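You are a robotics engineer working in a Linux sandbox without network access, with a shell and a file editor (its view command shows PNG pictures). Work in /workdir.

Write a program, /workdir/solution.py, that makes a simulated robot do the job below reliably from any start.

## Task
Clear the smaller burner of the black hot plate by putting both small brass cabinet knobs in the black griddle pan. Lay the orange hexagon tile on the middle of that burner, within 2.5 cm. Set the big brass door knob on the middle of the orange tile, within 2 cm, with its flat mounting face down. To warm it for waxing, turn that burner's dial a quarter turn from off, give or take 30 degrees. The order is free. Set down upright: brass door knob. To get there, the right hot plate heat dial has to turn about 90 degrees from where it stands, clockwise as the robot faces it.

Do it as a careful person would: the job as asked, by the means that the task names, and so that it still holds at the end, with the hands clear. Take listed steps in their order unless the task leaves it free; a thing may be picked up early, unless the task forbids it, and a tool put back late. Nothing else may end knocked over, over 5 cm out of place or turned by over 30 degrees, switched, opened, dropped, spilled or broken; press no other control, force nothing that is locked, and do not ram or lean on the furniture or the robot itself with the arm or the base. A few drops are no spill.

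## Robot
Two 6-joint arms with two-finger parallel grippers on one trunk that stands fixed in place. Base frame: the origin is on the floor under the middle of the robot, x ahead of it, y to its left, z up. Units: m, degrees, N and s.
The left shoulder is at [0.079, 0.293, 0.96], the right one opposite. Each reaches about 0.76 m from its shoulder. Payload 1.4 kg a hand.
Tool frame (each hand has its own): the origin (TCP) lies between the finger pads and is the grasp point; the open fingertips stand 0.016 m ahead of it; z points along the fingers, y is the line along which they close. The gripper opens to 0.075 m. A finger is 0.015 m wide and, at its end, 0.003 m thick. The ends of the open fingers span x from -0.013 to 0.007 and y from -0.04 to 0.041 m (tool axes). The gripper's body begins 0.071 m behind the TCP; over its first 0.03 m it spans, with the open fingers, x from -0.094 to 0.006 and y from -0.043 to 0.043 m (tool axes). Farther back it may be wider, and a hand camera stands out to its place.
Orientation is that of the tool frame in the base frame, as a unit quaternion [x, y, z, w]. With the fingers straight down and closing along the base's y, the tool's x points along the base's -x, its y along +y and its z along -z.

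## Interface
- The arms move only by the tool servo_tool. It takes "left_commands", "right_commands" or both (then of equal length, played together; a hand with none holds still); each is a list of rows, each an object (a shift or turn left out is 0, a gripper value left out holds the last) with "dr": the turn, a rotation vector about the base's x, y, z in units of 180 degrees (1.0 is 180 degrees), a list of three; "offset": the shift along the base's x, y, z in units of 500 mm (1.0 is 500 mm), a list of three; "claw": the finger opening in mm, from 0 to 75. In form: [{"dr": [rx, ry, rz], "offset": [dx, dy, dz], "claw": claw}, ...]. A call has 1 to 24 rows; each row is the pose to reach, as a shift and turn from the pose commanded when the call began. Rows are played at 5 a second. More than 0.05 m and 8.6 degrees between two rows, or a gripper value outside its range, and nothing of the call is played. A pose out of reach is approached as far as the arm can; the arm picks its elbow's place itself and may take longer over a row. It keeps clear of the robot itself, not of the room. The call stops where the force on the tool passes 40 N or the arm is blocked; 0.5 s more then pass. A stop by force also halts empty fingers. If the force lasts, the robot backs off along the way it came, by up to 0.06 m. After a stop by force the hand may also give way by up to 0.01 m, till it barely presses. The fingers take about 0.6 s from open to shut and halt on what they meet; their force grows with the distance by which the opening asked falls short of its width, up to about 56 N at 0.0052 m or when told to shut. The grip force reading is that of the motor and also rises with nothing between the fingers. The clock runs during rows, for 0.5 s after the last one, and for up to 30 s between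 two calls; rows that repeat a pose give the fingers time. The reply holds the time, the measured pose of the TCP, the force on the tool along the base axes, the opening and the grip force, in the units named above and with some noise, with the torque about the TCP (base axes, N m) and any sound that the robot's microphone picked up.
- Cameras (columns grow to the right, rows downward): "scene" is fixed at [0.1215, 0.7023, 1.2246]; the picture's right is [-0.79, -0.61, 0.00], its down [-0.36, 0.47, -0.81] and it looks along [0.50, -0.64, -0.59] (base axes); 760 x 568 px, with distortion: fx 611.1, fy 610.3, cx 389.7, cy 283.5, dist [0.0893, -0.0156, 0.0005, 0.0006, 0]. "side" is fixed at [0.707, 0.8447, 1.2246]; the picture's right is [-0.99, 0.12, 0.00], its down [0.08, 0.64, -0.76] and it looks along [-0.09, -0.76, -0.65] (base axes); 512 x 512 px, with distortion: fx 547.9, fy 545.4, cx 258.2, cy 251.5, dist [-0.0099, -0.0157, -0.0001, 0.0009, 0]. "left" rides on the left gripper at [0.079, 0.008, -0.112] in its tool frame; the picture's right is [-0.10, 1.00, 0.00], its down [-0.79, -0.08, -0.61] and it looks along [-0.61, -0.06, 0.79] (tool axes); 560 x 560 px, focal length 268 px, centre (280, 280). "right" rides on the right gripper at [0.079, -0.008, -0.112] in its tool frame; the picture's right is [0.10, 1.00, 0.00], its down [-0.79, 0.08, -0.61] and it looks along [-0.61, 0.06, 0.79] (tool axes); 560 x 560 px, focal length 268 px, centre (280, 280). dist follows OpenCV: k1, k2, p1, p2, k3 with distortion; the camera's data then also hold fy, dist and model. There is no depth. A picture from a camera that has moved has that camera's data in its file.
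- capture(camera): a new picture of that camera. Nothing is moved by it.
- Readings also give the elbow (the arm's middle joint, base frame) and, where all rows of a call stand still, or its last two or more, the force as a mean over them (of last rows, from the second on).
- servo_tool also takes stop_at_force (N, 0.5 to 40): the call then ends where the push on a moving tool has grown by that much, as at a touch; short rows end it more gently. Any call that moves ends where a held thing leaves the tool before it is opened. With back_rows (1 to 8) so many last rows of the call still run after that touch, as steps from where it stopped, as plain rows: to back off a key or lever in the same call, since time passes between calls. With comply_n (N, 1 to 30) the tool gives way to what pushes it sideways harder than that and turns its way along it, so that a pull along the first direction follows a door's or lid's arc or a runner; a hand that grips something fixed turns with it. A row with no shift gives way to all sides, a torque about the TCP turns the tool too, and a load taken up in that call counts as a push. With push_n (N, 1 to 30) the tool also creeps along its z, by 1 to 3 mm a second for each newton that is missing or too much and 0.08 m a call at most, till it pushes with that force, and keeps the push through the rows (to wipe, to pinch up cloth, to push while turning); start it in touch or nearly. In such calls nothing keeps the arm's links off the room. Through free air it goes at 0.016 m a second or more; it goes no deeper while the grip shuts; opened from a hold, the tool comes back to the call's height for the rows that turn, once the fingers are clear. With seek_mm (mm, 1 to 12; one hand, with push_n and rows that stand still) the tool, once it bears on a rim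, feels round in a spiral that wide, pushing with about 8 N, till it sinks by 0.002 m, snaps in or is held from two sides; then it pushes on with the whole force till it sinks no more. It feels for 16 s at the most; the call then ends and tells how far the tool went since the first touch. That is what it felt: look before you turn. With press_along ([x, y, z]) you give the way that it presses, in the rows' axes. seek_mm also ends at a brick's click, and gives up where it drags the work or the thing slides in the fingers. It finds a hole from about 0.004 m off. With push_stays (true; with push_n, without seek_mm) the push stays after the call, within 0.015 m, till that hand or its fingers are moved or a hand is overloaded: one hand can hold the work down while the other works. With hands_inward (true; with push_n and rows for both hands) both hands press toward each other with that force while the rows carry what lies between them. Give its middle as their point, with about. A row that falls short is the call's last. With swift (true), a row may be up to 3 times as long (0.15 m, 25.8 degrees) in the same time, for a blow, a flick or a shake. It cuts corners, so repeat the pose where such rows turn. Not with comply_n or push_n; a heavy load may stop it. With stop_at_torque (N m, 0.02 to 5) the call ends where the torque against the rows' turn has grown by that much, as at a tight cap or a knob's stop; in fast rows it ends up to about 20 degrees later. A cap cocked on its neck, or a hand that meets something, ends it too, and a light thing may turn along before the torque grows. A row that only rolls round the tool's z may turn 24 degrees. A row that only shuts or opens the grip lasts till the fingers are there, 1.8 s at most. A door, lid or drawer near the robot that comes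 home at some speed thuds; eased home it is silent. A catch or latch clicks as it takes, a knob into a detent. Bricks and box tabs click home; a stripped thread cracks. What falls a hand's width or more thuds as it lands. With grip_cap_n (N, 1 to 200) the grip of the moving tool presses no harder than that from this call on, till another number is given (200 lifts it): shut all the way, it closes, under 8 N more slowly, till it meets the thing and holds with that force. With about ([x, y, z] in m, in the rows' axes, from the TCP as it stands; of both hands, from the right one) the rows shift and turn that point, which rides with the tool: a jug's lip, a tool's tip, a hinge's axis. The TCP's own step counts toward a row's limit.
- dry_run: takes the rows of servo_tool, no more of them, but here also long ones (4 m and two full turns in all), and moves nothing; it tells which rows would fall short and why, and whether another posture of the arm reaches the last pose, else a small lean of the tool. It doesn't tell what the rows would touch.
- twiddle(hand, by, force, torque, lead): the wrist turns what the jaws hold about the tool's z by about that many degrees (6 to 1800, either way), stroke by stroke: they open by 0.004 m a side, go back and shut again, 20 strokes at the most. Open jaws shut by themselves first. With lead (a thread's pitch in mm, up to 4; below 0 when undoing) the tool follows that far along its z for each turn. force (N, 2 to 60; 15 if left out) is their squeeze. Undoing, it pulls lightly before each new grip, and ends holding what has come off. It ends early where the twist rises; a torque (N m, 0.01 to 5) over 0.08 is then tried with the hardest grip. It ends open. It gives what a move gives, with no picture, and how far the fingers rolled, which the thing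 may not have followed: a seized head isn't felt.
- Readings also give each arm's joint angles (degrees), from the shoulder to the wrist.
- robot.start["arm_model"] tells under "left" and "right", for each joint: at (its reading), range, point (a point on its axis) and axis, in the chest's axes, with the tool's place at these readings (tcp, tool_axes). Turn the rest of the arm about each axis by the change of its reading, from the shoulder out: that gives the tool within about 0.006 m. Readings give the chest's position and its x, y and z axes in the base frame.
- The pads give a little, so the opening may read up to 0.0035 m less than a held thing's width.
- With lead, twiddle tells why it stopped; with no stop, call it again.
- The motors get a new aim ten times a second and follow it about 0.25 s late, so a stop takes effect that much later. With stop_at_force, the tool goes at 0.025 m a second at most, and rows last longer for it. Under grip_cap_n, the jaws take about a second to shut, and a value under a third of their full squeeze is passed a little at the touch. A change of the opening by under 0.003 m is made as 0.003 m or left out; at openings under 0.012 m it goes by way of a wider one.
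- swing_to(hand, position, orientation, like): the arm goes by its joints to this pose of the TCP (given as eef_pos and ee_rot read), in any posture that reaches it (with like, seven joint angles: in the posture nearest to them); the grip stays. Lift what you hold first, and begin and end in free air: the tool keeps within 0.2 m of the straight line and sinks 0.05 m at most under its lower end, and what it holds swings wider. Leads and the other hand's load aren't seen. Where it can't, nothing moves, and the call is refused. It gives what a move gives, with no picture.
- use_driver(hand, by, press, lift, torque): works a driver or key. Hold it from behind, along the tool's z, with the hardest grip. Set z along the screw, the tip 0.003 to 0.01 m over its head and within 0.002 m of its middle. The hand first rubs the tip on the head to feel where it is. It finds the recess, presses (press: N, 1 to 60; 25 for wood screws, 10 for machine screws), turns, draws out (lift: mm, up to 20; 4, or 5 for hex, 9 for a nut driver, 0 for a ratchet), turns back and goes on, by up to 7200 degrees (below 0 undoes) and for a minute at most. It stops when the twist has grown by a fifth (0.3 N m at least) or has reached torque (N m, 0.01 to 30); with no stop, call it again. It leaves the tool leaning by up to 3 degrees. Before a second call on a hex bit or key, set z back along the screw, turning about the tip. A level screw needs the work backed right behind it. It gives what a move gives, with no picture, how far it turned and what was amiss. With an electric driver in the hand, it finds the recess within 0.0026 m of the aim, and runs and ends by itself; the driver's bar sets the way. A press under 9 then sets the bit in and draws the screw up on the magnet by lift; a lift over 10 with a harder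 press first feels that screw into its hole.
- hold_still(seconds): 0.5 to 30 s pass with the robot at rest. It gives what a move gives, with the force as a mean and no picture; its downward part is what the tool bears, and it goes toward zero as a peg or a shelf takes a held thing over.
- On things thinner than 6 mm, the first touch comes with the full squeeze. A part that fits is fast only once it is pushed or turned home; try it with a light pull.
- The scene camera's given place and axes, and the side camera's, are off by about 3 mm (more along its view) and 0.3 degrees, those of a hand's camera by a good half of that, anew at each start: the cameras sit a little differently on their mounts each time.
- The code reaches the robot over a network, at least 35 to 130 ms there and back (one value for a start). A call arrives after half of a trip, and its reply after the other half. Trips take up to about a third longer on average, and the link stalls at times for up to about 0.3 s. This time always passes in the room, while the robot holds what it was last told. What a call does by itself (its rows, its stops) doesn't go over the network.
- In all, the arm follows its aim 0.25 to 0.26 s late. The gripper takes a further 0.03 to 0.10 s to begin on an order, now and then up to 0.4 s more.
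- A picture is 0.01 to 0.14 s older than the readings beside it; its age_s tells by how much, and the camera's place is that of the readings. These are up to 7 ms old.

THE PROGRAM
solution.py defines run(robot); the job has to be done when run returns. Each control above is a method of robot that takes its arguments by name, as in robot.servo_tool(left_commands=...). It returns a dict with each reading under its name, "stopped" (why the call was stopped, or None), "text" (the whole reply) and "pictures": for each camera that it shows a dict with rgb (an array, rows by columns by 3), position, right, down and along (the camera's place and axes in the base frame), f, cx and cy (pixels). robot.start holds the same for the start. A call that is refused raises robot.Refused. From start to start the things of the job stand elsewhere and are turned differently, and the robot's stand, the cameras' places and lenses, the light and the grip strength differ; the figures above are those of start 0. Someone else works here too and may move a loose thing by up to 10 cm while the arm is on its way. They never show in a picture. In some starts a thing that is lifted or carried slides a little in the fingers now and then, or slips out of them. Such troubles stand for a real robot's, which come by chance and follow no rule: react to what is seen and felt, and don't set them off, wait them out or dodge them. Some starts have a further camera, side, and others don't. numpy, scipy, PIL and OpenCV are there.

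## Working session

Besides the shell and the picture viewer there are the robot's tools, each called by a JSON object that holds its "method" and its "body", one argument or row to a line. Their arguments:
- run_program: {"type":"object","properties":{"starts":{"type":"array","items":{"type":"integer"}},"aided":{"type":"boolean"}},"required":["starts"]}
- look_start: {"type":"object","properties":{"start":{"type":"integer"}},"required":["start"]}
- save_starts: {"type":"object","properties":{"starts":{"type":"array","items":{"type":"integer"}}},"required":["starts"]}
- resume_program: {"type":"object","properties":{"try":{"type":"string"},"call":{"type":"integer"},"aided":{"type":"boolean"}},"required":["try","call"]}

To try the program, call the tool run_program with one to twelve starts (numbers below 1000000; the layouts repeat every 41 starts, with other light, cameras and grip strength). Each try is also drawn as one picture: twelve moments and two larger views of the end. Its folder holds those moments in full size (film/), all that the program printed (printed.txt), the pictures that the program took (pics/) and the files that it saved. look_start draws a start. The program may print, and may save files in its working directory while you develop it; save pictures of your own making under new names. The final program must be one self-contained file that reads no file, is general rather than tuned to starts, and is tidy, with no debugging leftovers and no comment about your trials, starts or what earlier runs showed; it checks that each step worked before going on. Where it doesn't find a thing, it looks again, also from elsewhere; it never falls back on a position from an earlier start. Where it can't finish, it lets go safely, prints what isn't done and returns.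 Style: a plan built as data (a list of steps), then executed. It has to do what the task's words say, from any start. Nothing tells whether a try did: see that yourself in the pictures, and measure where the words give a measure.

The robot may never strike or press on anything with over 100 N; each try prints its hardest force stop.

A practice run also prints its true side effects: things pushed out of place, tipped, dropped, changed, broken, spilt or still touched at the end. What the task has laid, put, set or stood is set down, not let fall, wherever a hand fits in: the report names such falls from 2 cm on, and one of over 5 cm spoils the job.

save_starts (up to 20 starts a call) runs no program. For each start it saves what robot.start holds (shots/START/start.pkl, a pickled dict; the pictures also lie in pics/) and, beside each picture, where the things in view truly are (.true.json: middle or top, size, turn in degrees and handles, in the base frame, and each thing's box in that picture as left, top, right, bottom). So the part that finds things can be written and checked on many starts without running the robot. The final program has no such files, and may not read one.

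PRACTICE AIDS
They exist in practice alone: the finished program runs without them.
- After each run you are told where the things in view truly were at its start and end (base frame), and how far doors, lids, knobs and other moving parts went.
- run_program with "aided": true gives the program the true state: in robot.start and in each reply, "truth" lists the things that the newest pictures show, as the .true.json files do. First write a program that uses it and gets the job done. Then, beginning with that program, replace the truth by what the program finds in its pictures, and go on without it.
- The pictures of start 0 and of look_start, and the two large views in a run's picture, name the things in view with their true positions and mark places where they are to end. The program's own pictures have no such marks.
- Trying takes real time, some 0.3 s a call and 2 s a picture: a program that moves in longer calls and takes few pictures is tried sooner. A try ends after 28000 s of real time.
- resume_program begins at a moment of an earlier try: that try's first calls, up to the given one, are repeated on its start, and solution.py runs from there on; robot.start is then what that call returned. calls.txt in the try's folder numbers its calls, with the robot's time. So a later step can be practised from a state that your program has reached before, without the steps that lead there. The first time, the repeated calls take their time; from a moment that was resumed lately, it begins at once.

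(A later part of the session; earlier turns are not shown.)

```bash
cd /workdir/dev; cat p9.py
```

```text
# ---------------------------------------------------------------- the job

OVERHANG_SHARE = 0.68
PUSH_SINKS = (0.001, 0.004, -0.0015, 0.007)
QUARTER_TURN = 90


class Job(Worker):
    """The steps of the job, and the checks that tell whether they are done."""

    def __init__(self, robot):
        super().__init__(robot)
        self.nudges = 0
        self.vain_pushes = 0
        self.pushed_from = np.zeros(3)
        self.dial = 0.0

    def in_pan(self, knob):
        return knob.seen() and flat_distance(knob.middle, self.site.pose("pan")[:3]) < PAN_FLOOR_RADIUS

    def knobs_in_pan(self):
        return sum(map(self.in_pan, self.knobs))

    def tile_on_burner(self):
        return self.tile.seen() and flat_distance(self.tile.middle, self.burner()) < BURNER_RADIUS

    def tile_overhangs(self):
        return self.tile_on_burner() or self.tile.seen() and bool(self.scoops())

    def tile_centred(self):
        """The leeway grows toward the job's own when nudging does not help, or once the door knob stands on the tile."""
        leeway = np.interp(self.nudges + 5 * self.door_knob_on_tile(), [2, 6], [0.012, 0.025])
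        return self.tile.seen() and flat_distance(self.tile.middle, self.burner()) < leeway

    def door_knob_on_tile(self, leeway=TILE_CORNER):
        knob = self.door_knob
        return knob.seen() and self.tile.seen() and knob.axes[2, 2] > 0.9 and flat_distance(knob.middle, self.tile.middle) < leeway

    def dial_turned(self):
        return abs(self.dial - QUARTER_TURN) < 15

    def ledges(self):
        """For each edge of what the tile lies on: the way inward, how far the tile stands out and how far it may."""
        solids = [solid for solid in self.supports(self.tile) if len(solid.half) == 2]
        solid = min(solids, key=lambda solid: abs(solid.top - self.tile.base()[2]))
        for inward, half in zip(level(solid.heading + 90 * np.arange(4)), 2 * solid.half):
            extent = -(tile_corners(self.tile.axes) @ inward).min()
            yield inward, extent - half - (self.tile.middle - solid.centre) @ inward, OVERHANG_SHARE * extent

    def scoops(self):
        """The moves that could take the tile where it lies."""
        return possible(plan_scoop, [(arm, self.tile, inward, overhang, self.burner(), self.obstacles(self.tile))
                                     for inward, overhang, most in self.ledges() if overhang > most - 0.008 for arm in self.arms])

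    def free_spots(self, thing):
        """Places for a thing's middle where it could stand for a while."""
        solids, obstacles = self.site.solids(), self.obstacles(thing)
        spots = self.site.point(grid(np.arange(-0.225, 0.06, 0.02), np.arange(-0.165, 0.14, 0.02), [0]))
        spots[:, 2] = support(obstacles, spots)
        spots = spots[np.isin(spots[:, 2], [solids[name].top for name in ("counter", "plate", "burner")])]
        spots = spots[even(obstacles, spots, thing.radius + 0.003)]
        return spots[::len(spots) // 20 + 1] + thing.height / 2 * Z

    def carry(self, thing, grasp, goals):
        """Set a round thing down at one of the goals or where the other arm can take it on; if far off, just nearer."""
        take, put, place = plan_carry(self.arms, grasp, thing.middle, goals, self.free_spots(thing), self.obstacles(thing))
        arm = take.arm
        self.pinch(thing, grasp, take)
        by_its_edge = arm.opening() < 2 * thing.radius - PAD_GIVE
        if take.cost > (0.5 if by_its_edge else 4):
            return self.drag(arm, thing, grasp)
        held = self.take(arm, thing, grasp, thing.middle + take.shift, thing.axes)
        tool = put.axes[2]
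        self.travel(Move(arm, [place + 0.025 * Z - tool @ held[0]], [tool], grasp.opening))
        held = self.check_hold(arm, thing, held, [self.look(arm)])
        lowest = (thing.pieces @ (tool @ held[1]).T)[..., 2].min()
        down = place - (thing.height / 2 + lowest) * Z - tool @ held[0]
        arm.glide(down + 0.005 * Z, tool, step=0.005)
        arm.settle(down + 0.005 * Z, tool)
        arm.glide(down - 0.002 * Z, step=0.0015, load=0, learn=False)
        arm.grip(grasp.opening)
        self.cargo, thing.middle, thing.axes = None, place, np.eye(3)
        arm.glide(put.tcps[1] + down - put.tcps[2])
        arm.glide(put.tcps[0])

    def move_knob(self):
        waiting = [knob for knob in self.knobs if not self.in_pan(knob)]
        knob = min(needed(*waiting), key=lambda knob: self.site.local(knob.middle)[0])
        pan = self.site.pose("pan")[:3] + (PAN_FLOOR + knob.height / 2) * Z
        goals = [goal for goal in pan + np.r_[circle(0.035, count=8), circle(0.065, count=12)]
                 if all(flat_distance(goal, other.middle) > 0.05 for other in self.knobs if other.seen())]
        goals.sort(key=lambda goal: flat_distance(goal, knob.middle) + 2 * flat_distance(goal, pan))
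        self.carry(knob, KNOB_GRASP, goals)

    def push(self, move):
        """Slide the tile with a planned push; if the last one did not move it, at another height."""
        self.vain_pushes += flat_distance(self.tile.middle, self.pushed_from) < 0.006
        move.tcps[1:4, 2] -= PUSH_SINKS[self.vain_pushes % len(PUSH_SINKS)]
        arm = move.arm
        self.travel(move)
        self.aim(self.tile, move)
        arm.glide(*move.pose(1))
        arm.settle(*move.pose(1))
        arm.glide(*move.pose(2), step=0.004, learn=False)
        self.pushed_from = self.tile.middle
        arm.glide(*move.pose(3), step=0.003, learn=False)
        self.tile.middle = self.tile.middle + move.slide
        arm.glide(*move.pose(4), step=0.005, learn=False)
        arm.glide(*move.pose(5))

    def draw_tile(self):
        """The tile is too wide for the fingers, so slide it out over the handiest edge of what it lies on."""
        tile, = needed(self.tile)
        ledges = [(self.arms, tile, inward, most - overhang, most, self.burner(), self.obstacles(tile))
                  for inward, overhang, most in self.ledges() if 0.004 < most - overhang < 0.5]
        self.push(cheapest(possible(plan_draw, ledges), "slide the tile over an edge"))

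    def lay_tile(self):
        """Pinch the tile by its faces where it overhangs, and lay it on the burner."""
        tile, = needed(self.tile)
        scoop = cheapest(self.scoops(), "get under the tile")
        arm = scoop.arm
        self.travel(scoop)
        self.aim(tile, scoop)
        arm.glide(*scoop.pose(1))
        arm.settle(*scoop.pose(1))
        arm.glide(*scoop.pose(2), step=0.004)
        arm.settle(*scoop.pose(2), limit=0.01, tries=2)
        arm.glide(*scoop.pose(3), step=0.002, learn=False)
        middle, axes = tilted(tile, scoop.axes[3])
        held = self.take(arm, tile, TILE_GRASP, middle + scoop.shift, axes)
        self.travel(plan_lay(arm, scoop.axes[3], *held, self.burner(), self.obstacles()))
        held = self.check_hold(arm, tile, held, [self.look(arm)] + self.fixed_views())
        lay = plan_lay(arm, scoop.axes[3], *held, self.burner(), self.obstacles())
        self.travel(lay)
        arm.settle(*lay.pose(0))
        arm.glide(*lay.pose(1), step=0.004, learn=False)
        arm.glide(*lay.pose(2), step=0.004, claw=lay.opening, load=0, learn=False)
        self.cargo = None
        arm.glide(*lay.pose(3), step=0.004, learn=False)
        arm.glide(*lay.pose(4))

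    def centre_tile(self):
        """Nudge the tile toward the burner's middle with the shut fingers."""
        tile, = needed(self.tile)
        if self.door_knob_on_tile():
            return self.carry(self.door_knob, DOOR_KNOB_GRASP, self.free_spots(self.door_knob))
        self.nudges += 1
        miss = flat_distance(self.burner(), tile.middle)
        way, distance = level(heading_of(self.burner() - tile.middle)), min(miss - 0.003, 0.035)
        self.push(plan_nudge(self.arms, tile, way, distance, self.obstacles(tile)))

    def stand_door_knob(self):
        knob, tile = needed(self.door_knob, self.tile)
        self.carry(knob, DOOR_KNOB_GRASP, [tile.middle + (tile.height + knob.height) / 2 * Z])

    def dial_pose(self):
        return self.site.point(DIAL_FOOT), self.site.pose("plate")[3]

    def look_at_dial(self, arm):
        """Read the dial's angle with a hand's camera; an unclear picture leaves the reckoned angle."""
        view = self.look(arm)
        angle, clearness = read_dial(view, *self.dial_pose())
        if clearness > 0.45:
            self.dial += (angle - self.dial + 110) % 180 - 110

    def turn_dial(self):
        """Turn the dial by what it lacks, or by half of that where the wrist can't do more."""
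        (foot, heading), reckoned = self.dial_pose(), self.dial
        move, stroke = plan_turn(self.arms, foot, heading, QUARTER_TURN - self.dial, self.obstacles())
        arm = move.arm
        self.travel(move)
        self.look(arm)
        arm.glide(*move.pose(1))
        self.look_at_dial(arm)
        if abs(self.dial - reckoned) > 12:
            raise Trouble("the dial does not stand as reckoned")
        move.shift = self.dial_pose()[0] - foot
        arm.settle(*move.pose(1))
        arm.glide(*move.pose(2), step=0.004, learn=False)
        arm.grip(0, force=30)
        if not 0.004 < arm.opening() < DIAL_WIDTH + 0.006:
            raise Trouble("the fingers did not get hold of the dial")
        arm.follow(arm.solve(*move.pose(np.s_[3:-1])), learn=False)
        self.dial += stroke
        arm.grip(move.opening)
        arm.glide(*move.pose(-1), step=0.005, learn=False)
        self.look_at_dial(arm)
        arm.glide(arm.goal()[0] + 0.04 * Z)


def needed(*things):
    """Those of the things whose place is known; a step can't go on without them."""
    for thing in things:
        if not thing.seen():
            raise Trouble(f"the {thing.name} is nowhere to be seen")
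    return things


@dataclass(frozen=True)
class Step:
    aim: str
    done: callable
    action: callable
    tries: int


PLAN = [
    Step("one cabinet knob in the pan", lambda job: job.knobs_in_pan() > 0, Job.move_knob, 6),
    Step("both cabinet knobs in the pan", lambda job: job.knobs_in_pan() > 1, Job.move_knob, 6),
    Step("the tile drawn over an edge", Job.tile_overhangs, Job.draw_tile, 8),
    Step("the tile on the burner", Job.tile_on_burner, Job.lay_tile, 5),
    Step("the tile on the burner's middle", Job.tile_centred, Job.centre_tile, 7),
    Step("the door knob upright on the tile's middle", lambda job: job.door_knob_on_tile(0.013), Job.stand_door_knob, 7),
    Step("the dial a quarter turn from off", Job.dial_turned, Job.turn_dial, 6),
]


def attempt(action, job, *details):
    """Run an action; if it goes wrong, say so and leave the hand empty and clear."""
    try:
        action(job, *details)
        return True
    except Trouble as trouble:
        print(f"Trouble: {trouble}")
    try:
        job.let_go()
    except Trouble as trouble:
        print(f"Trouble while letting go: {trouble}")
    return False


def finish(job):
    if job.working:
        job.park(job.working)
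    job.observe(job.fixed_views())


def run(robot):
    """Work on the first step of the plan that is not done, look at the result, and so on till all are done."""
    job = Job(robot)
    tries_left = {step: step.tries for step in PLAN}
    if any(attempt(Job.survey, job, aside) for aside in (0, 30, -30)):
        went_well = True
        while True:
            attempt(Job.look_around, job, not went_well)
            if all(step.done(job) for step in PLAN):
                attempt(finish, job)
            step = next((step for step in PLAN if not step.done(job)), None)
            if step is None or not tries_left[step]:
                break
            tries_left[step] -= 1
            print(f"Next: {step.aim}")
            went_well = attempt(step.action, job)
    if job.working:
        attempt(finish, job)
    undone = [step.aim for step in PLAN if not step.done(job)]
    print("Not done: " + "; ".join(undone) if undone else "The job is done.")
```

```bash
cd /workdir/dev; cat p8.py p7.py
```

```text
# ---------------------------------------------------------------- keeping track and getting about

SURE = 0.5
LIGHT_SQUEEZE, PAD_GIVE = 6.5, 0.0035
WATCHED = {"left": [-0.06, 0.08, 0.06], "right": [-0.08, -0.12, 0.04]}


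class Worker:
    """The two arms and what they know: they look, keep track of the things and get from place to place."""

    def __init__(self, robot):
        self.robot = robot
        self.arms = [Arm(robot, side) for side in SIDES]
        self.site = Site(robot, {arm.side: arm for arm in self.arms})
        self.things = make_things()
        self.tile, self.door_knob, *self.knobs = self.things
        self.box = None
        self.working = None
        self.cargo = None

    def burner(self):
        return self.site.point(BURNER_TOP * Z)

    def obstacles(self, *ignored):
        loose = [thing.solid() for thing in self.things if thing.seen() and thing not in ignored]
        return [*self.site.solids().values(), *loose, *filter(None, [self.box])]

    def supports(self, thing):
        """What a thing may rest on."""
        solids = self.site.solids()
        tile = self.tile.solid() if self.tile.seen() and thing is not self.tile else None
        return [solids[name] for name in ("counter", "plate", "ring", "burner", "pan")] + list(filter(None, [self.box, tile]))

    def look(self, arm, afresh=False):
        """A picture from a hand's camera, which also corrects that arm's joint offsets."""
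        view = self.site.view(arm.side)
        self.site.update(view, afresh)
        return view

    def fixed_views(self):
        return [self.site.view(camera) for camera in self.site.fixed]

    def survey(self, aside):
        """Find the work place from where the hands are, then more exactly from a good lookout for each of them."""
        site, fixed = self.site, self.fixed_views()
        if not site.survey(fixed, [site.view(side) for side in SIDES]):
            for arm in self.arms:
                arm.swing(PARKED + arm.offset)
            fixed = self.fixed_views()
            site.survey(fixed, [site.view(side) for side in SIDES])
        self.working, hands = self.arms[0], []
        for arm in self.arms[::-1]:
            self.go_to_lookout(arm, WATCHED[arm.side], aside)
            hands.append(site.view(arm.side))
        if not site.survey(fixed, hands):
            raise Trouble("the hot plate was not found")
        self.observe(hands + fixed)

    def go_to_lookout(self, arm, point, aside=0):
        """Bring a hand's camera over a point in the hot plate's frame, or draw the arm in where it can't get there."""
        moves = possible(plan_lookout, [(arm, self.site.point(point), self.obstacles(), aside)])
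        self.travel(moves[0] if moves else self.parking(arm))

    def confirm(self, thing, views):
        """Check a thing where it was last seen and follow it if it shows close by. A hidden one is taken to be there."""
        supports = self.supports(thing)
        middle = np.r_[thing.middle[:2], support(supports, thing.middle) + thing.rise(thing.axes)]
        for view in views:
            thing.screen(view, self.obstacles(thing))
        views = [view for view in views if thing.overlap(view, middle, thing.axes)[2] > 0.4 * thing.area(view, middle)]
        if views:
            pose, _ = thing.fit_resting(views, middle, thing.axes)
            if thing.share(views, *pose) < SURE or support(supports, pose[0]) != support(supports, middle):
                return False
            self.note(thing, pose, views)
        return True

    def note(self, thing, pose, views):
        """Take a thing's pose as seen, and with the tile's that of the box, as long as it lies on that."""
        thing.middle, thing.axes = pose
        if thing is self.tile and abs(thing.base()[2] - self.site.pose("plate")[2] - BOX_HEIGHT) < 0.004:
            self.box = find_box(thing, views, self.box)

    def observe(self, views):
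        """Confirm each thing where it was, or else search the pictures for it."""
        for thing in self.things:
            if thing.seen() and self.confirm(thing, views):
                thing.erase(views)
            else:
                thing.middle = None
        for thing in self.things:
            if not thing.seen():
                heights = [self.site.pose("plate")[2] + BOX_HEIGHT] if thing is self.tile else []
                pose, share = find(thing, views, self.supports(thing), heights)
                if share > SURE:
                    self.note(thing, pose, views)
                    thing.erase(views)

    def look_around(self, afresh):
        """Look at all things, after a mishap afresh from a good lookout. While one is missing, look from elsewhere."""
        arm = self.working
        if arm:
            if afresh:
                self.go_to_lookout(arm, WATCHED[arm.side])
            self.observe([self.look(arm, afresh)] + self.fixed_views())
        lookouts = [(arm, point, aside) for aside in (0, 45, -45) for arm in self.arms
                    for point in ([-0.05, 0.1, 0.06], [-0.05, -0.2, 0.0])]
        for arm, point, aside in lookouts:
            if all(thing.seen() for thing in self.things):
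                return
            self.go_to_lookout(arm, point, aside)
            self.observe([self.look(arm)] + self.fixed_views())

    def travel(self, move):
        """Go to the first pose of a move, with the other arm out of the way."""
        arm = move.arm
        if self.working not in (None, arm):
            self.park(self.working)
        self.working = arm
        balls = np.r_[hand_balls(arm.opening()), hand_balls(move.opening) if self.cargo is None else self.cargo]
        route = plan_route(arm, arm.solve(*move.pose(0)), balls, self.obstacles())
        arm.swing(*route, claw=move.opening if self.cargo is None else None)

    def parking(self, arm):
        watched = self.site.point(grid([-0.16, -0.08, 0.0], [-0.28, -0.2, -0.1, 0.0, 0.1, 0.24], [0.06]))
        eyes = [self.robot.start["pictures"][camera]["position"] for camera in self.site.fixed]
        return plan_park(arm, watched, eyes, self.obstacles())

    def park(self, arm):
        self.travel(self.parking(arm))
        self.working = None

    def aim(self, thing, move):
        """Check with the hand's camera that a thing is still there, and shift the move by what the hand is off."""
        view = self.look(move.arm)
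        for other in self.things:
            if other.seen() and other.colour == thing.colour and other.radius > thing.radius:
                other.erase([view])
        thing.screen(view, self.obstacles(thing))
        across = square_to(thing.middle - view.eye)
        (middle, axes), _ = thing.fit([view], lambda values: (thing.middle + values @ across, thing.axes), [0.001, 0.001])
        resting, _ = thing.fit_resting([view], thing.middle, thing.axes)
        if (thing.share([view], middle, axes) < SURE or np.linalg.norm(middle - thing.middle) > 0.01
                or flat_distance(resting[0], thing.middle) > 0.025):
            raise Trouble(f"the {thing.name} is no longer where it was")
        move.shift = middle - thing.middle

    def pinch(self, thing, grasp, move):
        """Go to a round thing and close on it lightly and by small steps, so that the fingers don't knock it away."""
        arm = move.arm
        self.travel(move)
        self.aim(thing, move)
        arm.glide(*move.pose(1))
        self.aim(thing, move)
        arm.glide(*move.pose(2), step=0.005)
        for opening in np.arange(2 * thing.radius + 0.006, grasp.width[0] - 0.005, -0.004):
            if opening > 2 * thing.radius:
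                arm.settle(*move.pose(2))
            arm.grip(opening, LIGHT_SQUEEZE)
            if arm.opening() > opening + 0.003:
                return
        raise Trouble(f"the fingers did not meet the {thing.name}")

    def drag(self, arm, thing, grasp):
        """Draw a thing that the fingertips barely reach a little nearer, and let go of it."""
        move = plan_drag(arm, thing, grasp.opening, self.obstacles(thing))
        arm.glide(*move.pose(0), step=0.002, load=grasp.weight)
        arm.glide(*move.pose(1), step=0.002, load=0, learn=False)
        thing.middle = thing.middle + move.slide
        arm.grip(grasp.opening)
        arm.glide(*move.pose(2))
        arm.glide(*move.pose(3))

    def take(self, arm, thing, grasp, middle, axes):
        """Shut the fingers on a thing that is in this pose and lift it. Returns its pose in the tool's axes."""
        arm.grip(0, grasp.squeeze)
        if not grasp.width[0] < arm.opening() < grasp.width[1]:
            raise Trouble(f"the fingers did not get hold of the {thing.name}")
        tcp, tool = arm.pose()
        held = (middle - tcp) @ tool * [1, 0, 1], tool.T @ axes
        corners = held[0] + thing.pieces.reshape(-1, 3) @ held[1].T
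        self.cargo, thing.middle = np.c_[corners, np.full(len(corners), 0.003)], None
        arm.glide(arm.goal()[0] + 0.025 * Z, step=0.004, load=grasp.weight)
        return held

    def check_hold(self, arm, thing, held, views):
        """Make sure that a thing is still held, and see how it now sits in the fingers."""
        if arm.opening() < 0.003:
            raise Trouble(f"the {thing.name} has slipped out of the fingers")
        tcp, tool = arm.pose()

        def pose_of(values):
            swung = tool @ turn(1, values[2])
            return tcp + tool @ [values[0], 0, values[1]] + swung @ held[0], swung @ held[1]

        (middle, axes), _ = thing.fit(views, pose_of, [0.001, 0.001, 2.0])
        if thing.share(views, middle, axes) < SURE:
            return held
        return (middle - tcp) @ tool, tool.T @ axes

    def let_go(self):
        """Set down whatever the working hand holds, open it and draw it back."""
        arm, cargo, self.cargo = self.working, self.cargo, None
        if arm is None:
            return
        tcp, axes = arm.pose()
        if arm.opening() > 0.003:
            if cargo is not None:
                points = tcp + cargo[:, :3] @ axes.T
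                gap = (points[:, 2] - support(self.obstacles(), points)).min()
                arm.glide(tcp - np.clip(gap, 0, 0.2) * Z, step=0.004, load=0, learn=False)
            arm.grip(min(arm.opening() + 0.02, 0.075))
        arm.load = 0
        tcp, axes = arm.goal()
        if cargo is not None or clearance(arm.base, arm.joints(), hand_balls(arm.opening()), self.obstacles()) < 0.03:
            arm.glide(tcp - 0.04 * axes[:, 2] + 0.005 * Z, learn=False)
            arm.glide(arm.goal()[0] + 0.06 * Z)


# ---------------------------------------------------------------- choosing poses

BLOCKED = 25.0
FINGERTIP = 0.016
PUSH_DEPTH = 0.0055
PARKED = np.array([0.0, -8.0, 108.0, 66.0, 0.0, 0.0])
ROOM = 0.02


@dataclass
class Move:
    """Tool poses that one arm is to pass in their order, and how hard that is for it."""
    arm: Arm
    tcps: np.ndarray
    axes: np.ndarray
    opening: float
    cost: float = 0.0
    index: int = 0
    shift: np.ndarray = 0.0
    slide: np.ndarray = 0.0

    def pose(self, index):
        return self.tcps[index] + self.shift, self.axes[index]


@dataclass
class Grasp:
    """How a thing is taken: the opening, the widths that mean a hold, its weight and the squeeze (N).

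    Each hold of a round thing: a point of the tool (x, z), its height over the thing's middle, a cost.
    """
    opening: float
    width: tuple
    weight: float
    squeeze: float
    holds: tuple = ()


TILE_GRASP = Grasp(0.06, (0.0035, 0.01), 0.8, 200)
KNOB_GRASP = Grasp(0.05, (0.018, 0.04), 0.4, 18, (
    (-0.003, 0.006, 0.0045, 0), (-0.005, 0.011, 0.0065, 1.5), (-0.003, 0.014, 0.0095, 8), (-0.004, 0.017, 0.01, 12),
    (-0.005, 0.02, 0.01, 18), (-0.006, 0.023, 0.01, 24), (-0.007, 0.026, 0.01, 30)))
DOOR_KNOB_GRASP = Grasp(0.075, (0.052, 0.068), 2.4, 200, (
    (-0.005, 0.003, 0.014, 0), (-0.005, 0.009, 0.018, 1.5), (-0.005, 0.012, 0.024, 8), (-0.004, 0.016, 0.028, 12),
    (-0.005, 0.02, 0.029, 18), (-0.007, 0.025, 0.029, 24), (-0.009, 0.03, 0.029, 30)))


def tightness(room):
    """A cost that sets in where the room (1 is ample) gets short, and rises steeply where there is none."""
    return np.maximum(1 - room, 0) ** 2 + 50 * np.maximum(-room, 0)


def strain(arm, tcps, axes, opening, solids):
    """How hard each row of poses is for an arm: little reach to spare, joints near their ends, little clearance."""
    axes = np.broadcast_to(axes, tcps.shape + (3,))
    (joints, spare), (posture, true_spare) = inverse(arm.base, tcps, axes, arm.offset), arm.posture(tcps, axes)
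    low, high = np.minimum(joints - arm.offset, posture) - JOINT_LOW, JOINT_HIGH - np.maximum(joints - arm.offset, posture)
    low[..., 2] = high[..., 1] = np.inf
    cost = tightness((np.minimum(spare, true_spare).min(-1) - 0.001) / 0.008) + tightness(np.minimum(low, high).min((-1, -2)) / 5)
    near = np.argwhere(cost < BLOCKED)
    for batch in np.array_split(near, len(near) // 200 + 1):
        rows = tuple(batch.T)
        cost[rows] += tightness(arm.room(joints[rows], hand_balls(opening), solids).min(-1) / 0.003)
    return cost


def easiest(arms, tcps, axes, opening, solids, costs, what):
    """The easiest among rows of poses, for any of the arms."""
    moves = []
    for arm in arms:
        totals = costs + strain(arm, tcps, axes, opening, solids)
        best = totals.argmin()
        moves.append(Move(arm, tcps[best], np.broadcast_to(axes[best], tcps[best].shape + (3,)), opening, totals[best], best))
    return cheapest([move for move in moves if move.cost < BLOCKED], what)


def cheapest(moves, what):
    if not moves:
        raise Trouble(f"no arm can {what}")
    return min(moves, key=lambda move: move.cost)


def possible(plan, cases):
    """The moves for those of the cases that can be planned."""
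    moves = []
    for case in cases:
        with suppress(Trouble):
            moves.append(plan(*case))
    return moves


def bearing(arm, points):
    return heading_of(points - arm.base)


def grown(solids, wider, higher):
    return [Solid(solid.centre, np.add(solid.half, wider), solid.top + higher, solid.heading) for solid in solids]


def plan_route(arm, goal, balls, solids):
    """Joint angles to pass on the way to a goal: none if the way is clear, else raised, drawn-in or stretched ones."""
    ends = np.array([arm.target + arm.offset, goal])
    tcps, axes = forward(arm.base, ends)
    room_at_ends = arm.room(ends, balls, solids)
    routes = [ends]
    for back, rise in sorted(grid([-0.1, -0.05, 0, 0.06, 0.12, 0.2], np.arange(0, 0.42, 0.02)), key=lambda way: abs(way) @ [2, 1])[1:]:
        vias = tcps - back * level(bearing(arm, tcps))
        vias[:, 2] = np.maximum(vias[:, 2], vias[:, 2].min() + rise)
        vias = np.clip(arm.solve(vias, axes), JOINT_LOW + arm.offset, JOINT_HIGH + arm.offset)
        routes.append(np.array([ends[0], *(via for via, end in zip(vias, ends) if np.abs(via - end).max() > 0.1), goal]))
    lacks = []
    for route in routes:
        joints = np.concatenate([np.linspace(start, end, 25) for start, end in zip(route, route[1:])])
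        gone = np.linalg.norm(forward(arm.base, joints)[0][:, None] - tcps, axis=-1)
        needed = np.minimum((room_at_ends + 0.2 * gone).min(-1), ROOM)
        lacks.append((needed - arm.room(joints, balls, solids)).max())
        if lacks[-1] < 0.003:
            break
    if min(lacks) > ROOM:
        raise Trouble(f"there is no clear way for the {arm.side} arm")
    return routes[np.argmin(lacks)][1:]


def plan_lookout(arm, point, solids, aside=0.0):
    """A pose from which the hand's camera looks down on a point, well clear of the fingers."""
    turned, pitch, distance = grid(np.arange(-60, 61, 15), np.arange(40, 101, 10), np.arange(0.24, 0.61, 0.04)).T
    axes = attitude(bearing(arm, point) + turned, pitch)
    tcps = point - np.einsum("nij,nj->ni", axes, [0.079, 0, -0.112] + distance[:, None] * [-0.35, 0, 0.94])
    costs = ((turned - aside) / 30) ** 2 + ((pitch - 75) / 25) ** 2 + ((distance - 0.32) / 0.1) ** 2
    return easiest([arm], tcps[:, None], axes[:, None], 0.075, grown(solids, 0.04, 0.06), costs, "look there")


def plan_park(arm, points, eyes, solids):
    """A drawn-in pose that hides these points as little as can be from the eyes of the fixed cameras."""
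    outward, raised = grid(np.arange(-30, 41, 10), [0, 10, 20]).T
    joints = PARKED + np.outer(SIDES[arm.side] * outward, np.eye(6)[0]) + np.outer(raised, [0, -1, 0, 1, 0, 0])
    _, elbow, wrist, knuckle, axes = skeleton(arm.base, joints)
    tcps = knuckle + axes @ WRIST_TO_TCP
    parts = np.stack([elbow, (elbow + wrist) / 2, wrist, knuckle, tcps - 0.09 * axes[..., 2], tcps], 1)
    sights = np.concatenate([np.linspace(eye, points, 40) for eye in eyes], axis=1)
    gaps = np.linalg.norm(parts[:, :, None, None] - sights, axis=-1).min((1, 2))
    costs = 10 * np.clip((0.11 - gaps) / 0.05, 0, 1).mean(1) + (np.abs(outward - 15) + raised) / 50
    return easiest([arm], tcps[:, None], axes[:, None], 0.075, grown(solids, 0.02, 0.02), costs, "get out of the way")


def plan_carry(arms, grasp, start, goals, stops, solids):
    """Moves to take a round thing whose middle is at start and to put it at one of the goals.

    Where no arm reaches both, it goes to one of the stops from which an arm can take it on.
    Each move's poses: where the hand looks, where it lines up, where it holds the thing.
    """
    places = np.r_[[start], goals, stops]
    pitch, hold = grid(np.arange(24, 77, 4), range(len(grasp.holds))).T
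    holds = np.array(grasp.holds)[hold.astype(int)]
    turned = np.arange(-60, 61, 15)
    options = []
    for arm in arms:
        axes = attitude(bearing(arm, places)[:, None, None] + turned, pitch[:, None])
        grip = places[:, None, None] + holds[:, None, 2:3] * Z - holds[:, None, :1] * axes[..., 0] - holds[:, None, 1:2] * axes[..., 2]
        lined_up = grip - 0.035 * axes[..., 2] + 0.005 * Z
        tcps = np.stack([lined_up + 0.06 * Z, lined_up, grip], -2)
        costs = strain(arm, tcps, axes[..., None, :, :], grasp.opening, solids) + (turned / 70) ** 2
        costs += (holds[:, 3] + ((pitch - 55) / 22) ** 2)[:, None] / 2
        options.append((tcps, axes, costs))
    ease = np.array([costs.min(-1) for *_, costs in options])
    ease[ease > BLOCKED] = np.inf
    hops = (ease[:, :, None] + ease[:, None]).min((0, 3))
    onward = hops[1:, 1:1 + len(goals)].min(1) + 6
    onward[:len(goals)] = np.arange(len(goals)) * 0.02
    end = 1 + np.argmin(hops[0, 1:] + onward)
    if np.isinf(hops[0, end] + onward[end - 1]):
        raise Trouble("no arm can carry it there")
    side, style = np.unravel_index((ease[:, 0] + ease[:, end]).argmin(), ease[:, 0].shape)
    tcps, axes, costs = options[side]
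    moves = []
    for place in (0, end):
        best = place, style, costs[place, style].argmin()
        moves.append(Move(arms[side], tcps[best], np.array([axes[best]] * 3), grasp.opening, costs[best]))
    return *moves, places[end]


def plan_drag(arm, thing, opening, solids):
    """A move that draws a pinched thing a little nearer. Its poses: drawn and eased up, down again, backed off, lifted."""
    turned, distance = grid(np.arange(-45, 46, 15), [0.01, 0.016, 0.022]).T
    slides = -distance[:, None] * level(bearing(arm, thing.middle) + turned)
    spots, (tcp, axes) = thing.middle + slides, arm.pose()
    costs = (turned / 45) ** 2 + (distance.max() - distance) / 0.004 + 10 * ~even(solids, spots, thing.radius + 0.002)
    costs += BLOCKED * (support(solids, spots) != support(solids, thing.middle))
    tcps = tcp + slides[:, None] + np.outer([0.004, 0, 0.005, 0.06], Z) - np.outer([0, 0, 0.035, 0.035], axes[:, 2])
    move = easiest([arm], tcps, np.broadcast_to(axes, (len(tcps), 1, 3, 3)), opening, solids, costs, f"draw the {thing.name} nearer")
    return replace(move, slide=slides[move.index])


def tile_sides(axes):
    """The outward normals of the tile's sides as fingers meet them: they point where its corners show."""
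    return circle(1, count=6) @ axes.T


def tile_corners(axes):
    return circle(TILE_CORNER, count=6) @ (axes @ turn(2, 30)).T


def tile_entry(tile, points, way):
    """How far points have to go along a level way till they meet the tile's outline (infinite if they miss it)."""
    sides = tile_sides(tile.axes)
    gaps, closing = (points - tile.middle) @ sides.T - TILE_FLAT, -(way @ sides.T)
    closing = np.where(np.abs(closing) < 1e-6, 1e-6, closing)
    entry = np.where(closing > 0, gaps / closing, -np.inf).max(-1)
    return np.where(entry < np.where(closing < 0, gaps / closing, np.inf).min(-1), entry, np.inf)


def plan_push(arms, tile, way, distance, headings, rolls, opening, depths, solids):
    """A move that slides the tile along a way by a distance, with the fingertips at one of the depths under its top.

    The fingers should meet the tile with a steep edge, as they would ride up on a sloping one.
    Its poses: where the hand looks, just above the start, the start, the end, backed off, lifted.
    """
    heading, pitch, roll, depth, gap = grid(headings, np.arange(25, 91, 5), rolls, depths, [0.009, 0.003]).T
    axes = attitude(heading, pitch, roll)
    edge = [(x, FINGERTIP) for x in np.linspace(-0.013, 0.007, 8)] + [(0.007, z) for z in np.linspace(-0.008, 0.014, 12)]
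    tips = np.array([(x, side * (opening / 2 + y), z) for x, z in edge for y in (0, 0.003) for side in (1, -1)])
    tips = tips @ np.swapaxes(axes, 1, 2)
    top = tile.middle[2] + TILE_THICKNESS / 2
    rise = tips[..., 2] - tips[..., 2].min(1, keepdims=True)
    low = rise < depth[:, None]
    tcps = tile.middle - 0.1 * way - (tips * low[..., None]).sum(1) / low.sum(1)[:, None]
    tcps[:, 2] = top - depth - tips[..., 2].min(1)
    entries = np.minimum(tile_entry(tile, tcps[:, None] + tips, way), 0.2)
    travel, lowest_travel = (np.where(band, entries, 0.2).min(1) for band in (low, rise < 0.0015))
    costs = 3 * ((lowest_travel - travel) / depth) ** 2 + (max(depths) - depth + 0.009 - gap) / 0.002 + BLOCKED * (travel == 0.2)
    costs += ((pitch - 70 + 0.4 * np.abs(roll)) / 25) ** 2
    ahead = np.where([1, 1, 1, 0, 0, 0], -gap[:, None], distance + np.array([0, 0, 0, 0.003, -0.016, -0.016]))
    above = np.array([0.075, 0.022, 0, 0, 0, 0.04])
    tcps = (tcps + travel[:, None] * way)[:, None] + ahead[..., None] * way + above[:, None] * Z
    return replace(easiest(arms, tcps, axes[:, None], opening, solids, costs, "push the tile"), slide=distance * way)


def plan_nudge(arms, tile, way, distance, solids):
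    """A push with the shut fingers, from any side."""
    return plan_push(arms, tile, way, distance, np.arange(-90, 91, 10), [-90, 0, 90], 0, [PUSH_DEPTH], solids)


def plan_draw(arms, tile, inward, distance, overhang, goal, solids):
    """A push toward an overhang at which the tile can be taken, best with two fingers astride what it lies on."""
    drawn = replace(tile, middle=tile.middle - distance * inward)
    scoop = cheapest(possible(plan_scoop, [(arm, drawn, inward, overhang, goal, solids) for arm in arms]), "get under the tile")
    stroke = arms, tile, -inward, min(distance, 0.06)
    moves = possible(plan_push, [(*stroke, [heading_of(inward)], [0], opening, depths, solids)
                                 for opening, depths in ((0.07, [0.014, 0.01, 0.007]), (0.045, [PUSH_DEPTH]))])
    moves += possible(plan_nudge, [(*stroke, solids)])
    move = cheapest([replace(move, cost=move.cost + (0.07 - move.opening) / 0.012) for move in moves], "push the tile")
    return replace(move, cost=move.cost + scoop.cost + distance / 0.03)


def upper_side(axes):
    """The way from the lower finger to the upper one, for a hand that is rolled on its side."""
    return axes[..., 1] * np.sign(axes[..., 2:, 1])


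def plan_scoop(arm, tile, inward, overhang, goal, solids):
    """A move that slips one finger under the overhanging tile and tilts it up on its far edge, ready to be pinched.

    Its poses: where the hand looks, before the tile, under it, at the pinch. Its cost includes laying it at the goal.
    """
    turned, pitch, roll = grid(np.arange(-45, 46, 7.5), np.arange(18, 60, 3), [-90, 90]).T
    heading, slope = heading_of(inward) + turned, np.tan(np.radians(pitch))
    axes, way = attitude(heading, pitch, roll), level(heading)
    corners = tile_corners(tile.axes)
    beyond = np.maximum(-corners @ inward - (-corners @ inward).max() + 0.008, 0)
    aim = tile.middle + beyond @ corners / beyond.sum() + 0.012 * inward - TILE_THICKNESS / 2 * Z
    near = aim + tile_entry(tile, aim, way)[:, None] * way
    edge = (tile.middle + corners) @ inward
    room = (edge.min() + overhang - near @ inward - 0.009 * np.abs(np.sin(np.radians(turned)))) / (way @ inward)
    reach = (room - 0.003 - 0.002 * slope) / (1 + 0.7 * slope ** 2)
    length = ((tile.middle + corners - near[:, None]) * way[:, None]).sum(-1).max(1)
    along, up, opening = axes[..., 2], upper_side(axes), TILE_GRASP.opening
    middle_line = 0.003 * axes[..., 0] - FINGERTIP * along
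    under = near + reach[:, None] * way - (reach * slope + 0.004)[:, None] * Z + middle_line + opening / 2 * up
    depth = reach * np.hypot(1, slope)
    pinched = near + length[:, None] * way + (depth + 0.003 - length)[:, None] * along + middle_line + TILE_THICKNESS / 2 * up
    before = under - (reach + 0.012)[:, None] * way
    costs = ((pitch - 18) / 14) ** 2 + (np.maximum(0.022 - depth, 0) / 0.005) ** 2 + (turned / 50) ** 2
    tcps = np.stack([before + 0.06 * Z, before, under, pinched], 1)
    move = easiest([arm], tcps, axes[:, None], opening, solids, costs, "get under the tile")
    return replace(move, cost=move.cost + plan_lay(arm, move.axes[-1], 0.04 * Z, turn(0, 90), goal, solids).cost)


def tilted(tile, tool):
    """The tile's pose once it is tilted up on its far edge to lie between fingers that point that way."""
    way = level(heading_of(tool[:, 2]))
    pivot = tile.base() + (tile_corners(tile.axes) @ way).max() * way
    tilt = spin(np.cross(Z, way) * np.degrees(np.arcsin(-tool[2, 2])))
    return pivot + tilt @ (tile.middle - pivot), tilt @ tile.axes


def plan_lay(arm, tool, middle, axes_in_hand, goal, solids):
    """A move that lays the pinched tile (its pose in tool axes) with its lower face's middle at the goal, or near it.

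    Its poses: above the place, with the far edge down, with the lower finger down, drawn out, lifted.
    """
    roll = 90 * np.sign(tool[2, 1])
    short, turned, pitch = grid(np.arange(0, 0.061, 0.005), np.arange(-45, 46, 7.5), np.arange(22, 52, 3)).T
    heading = bearing(arm, goal) + turned
    axes, way = attitude(heading, pitch, roll), level(heading)
    along, up, opening = axes[..., 2], upper_side(axes), 0.036
    far = tile_corners(axes_in_hand)[:, 2].max()
    pivot = goal - short[:, None] * level(bearing(arm, goal)) + far * way
    touching = pivot - far * along + TILE_THICKNESS / 2 * up - axes @ middle
    lever = far + middle[2] - FINGERTIP
    lowered = touching + lever * (along - way) + (opening - TILE_THICKNESS) / 2 * up
    lowered[:, 2] += 0.002 + 0.003 * up[:, 2]
    out = lowered - (2 * far - lever + 0.01) * way
    costs = ((pitch - 32) / 10) ** 2 + (turned / 60) ** 2 + short / 0.006
    tcps = np.stack([touching + 0.025 * Z, touching, lowered, out, out + 0.06 * Z], 1)
    return easiest([arm], tcps, axes[:, None], opening, solids, costs, "lay the tile on the burner")


def plan_turn(arms, foot, heading, angle, solids):
    """A move that turns the dial clockwise by the angle or a part of it, with the fingers slanted to its axis.

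    Its poses: where the hand looks, lined up, twelve along the stroke, drawn back. Also returns the stroke.
    """
    first, slant, part = grid(np.arange(-100, 41, 10), np.arange(0, 43, 7), [1, 0.5]).T
    axis = turn(2, heading) @ DIAL_AXIS
    rolls = first[:, None] + part[:, None] * angle * np.r_[0, 0, np.linspace(0, 1, 12), 1]
    facing = attitude(heading, -np.degrees(np.arcsin(axis[2])))
    axes = facing @ turn(2, rolls) @ turn(1, slant)[:, None]
    hold = np.array([-0.004, 0, 0.011])
    depth = (FINGERTIP - hold[2]) * np.cos(np.radians(slant)) + (0.013 + hold[0]) * np.sin(np.radians(slant))
    back = depth[:, None] + np.r_[0.045, 0.03, np.full(12, -0.003), 0.035]
    tcps = foot - back[..., None] * axis - axes @ hold + np.r_[0.06, np.zeros(14)][:, None] * Z
    move = easiest(arms, tcps, axes, 0.05, solids, (slant / 25) ** 2 + 8 * (1 - part), "turn the dial")
    return move, angle * part[move.index]
```

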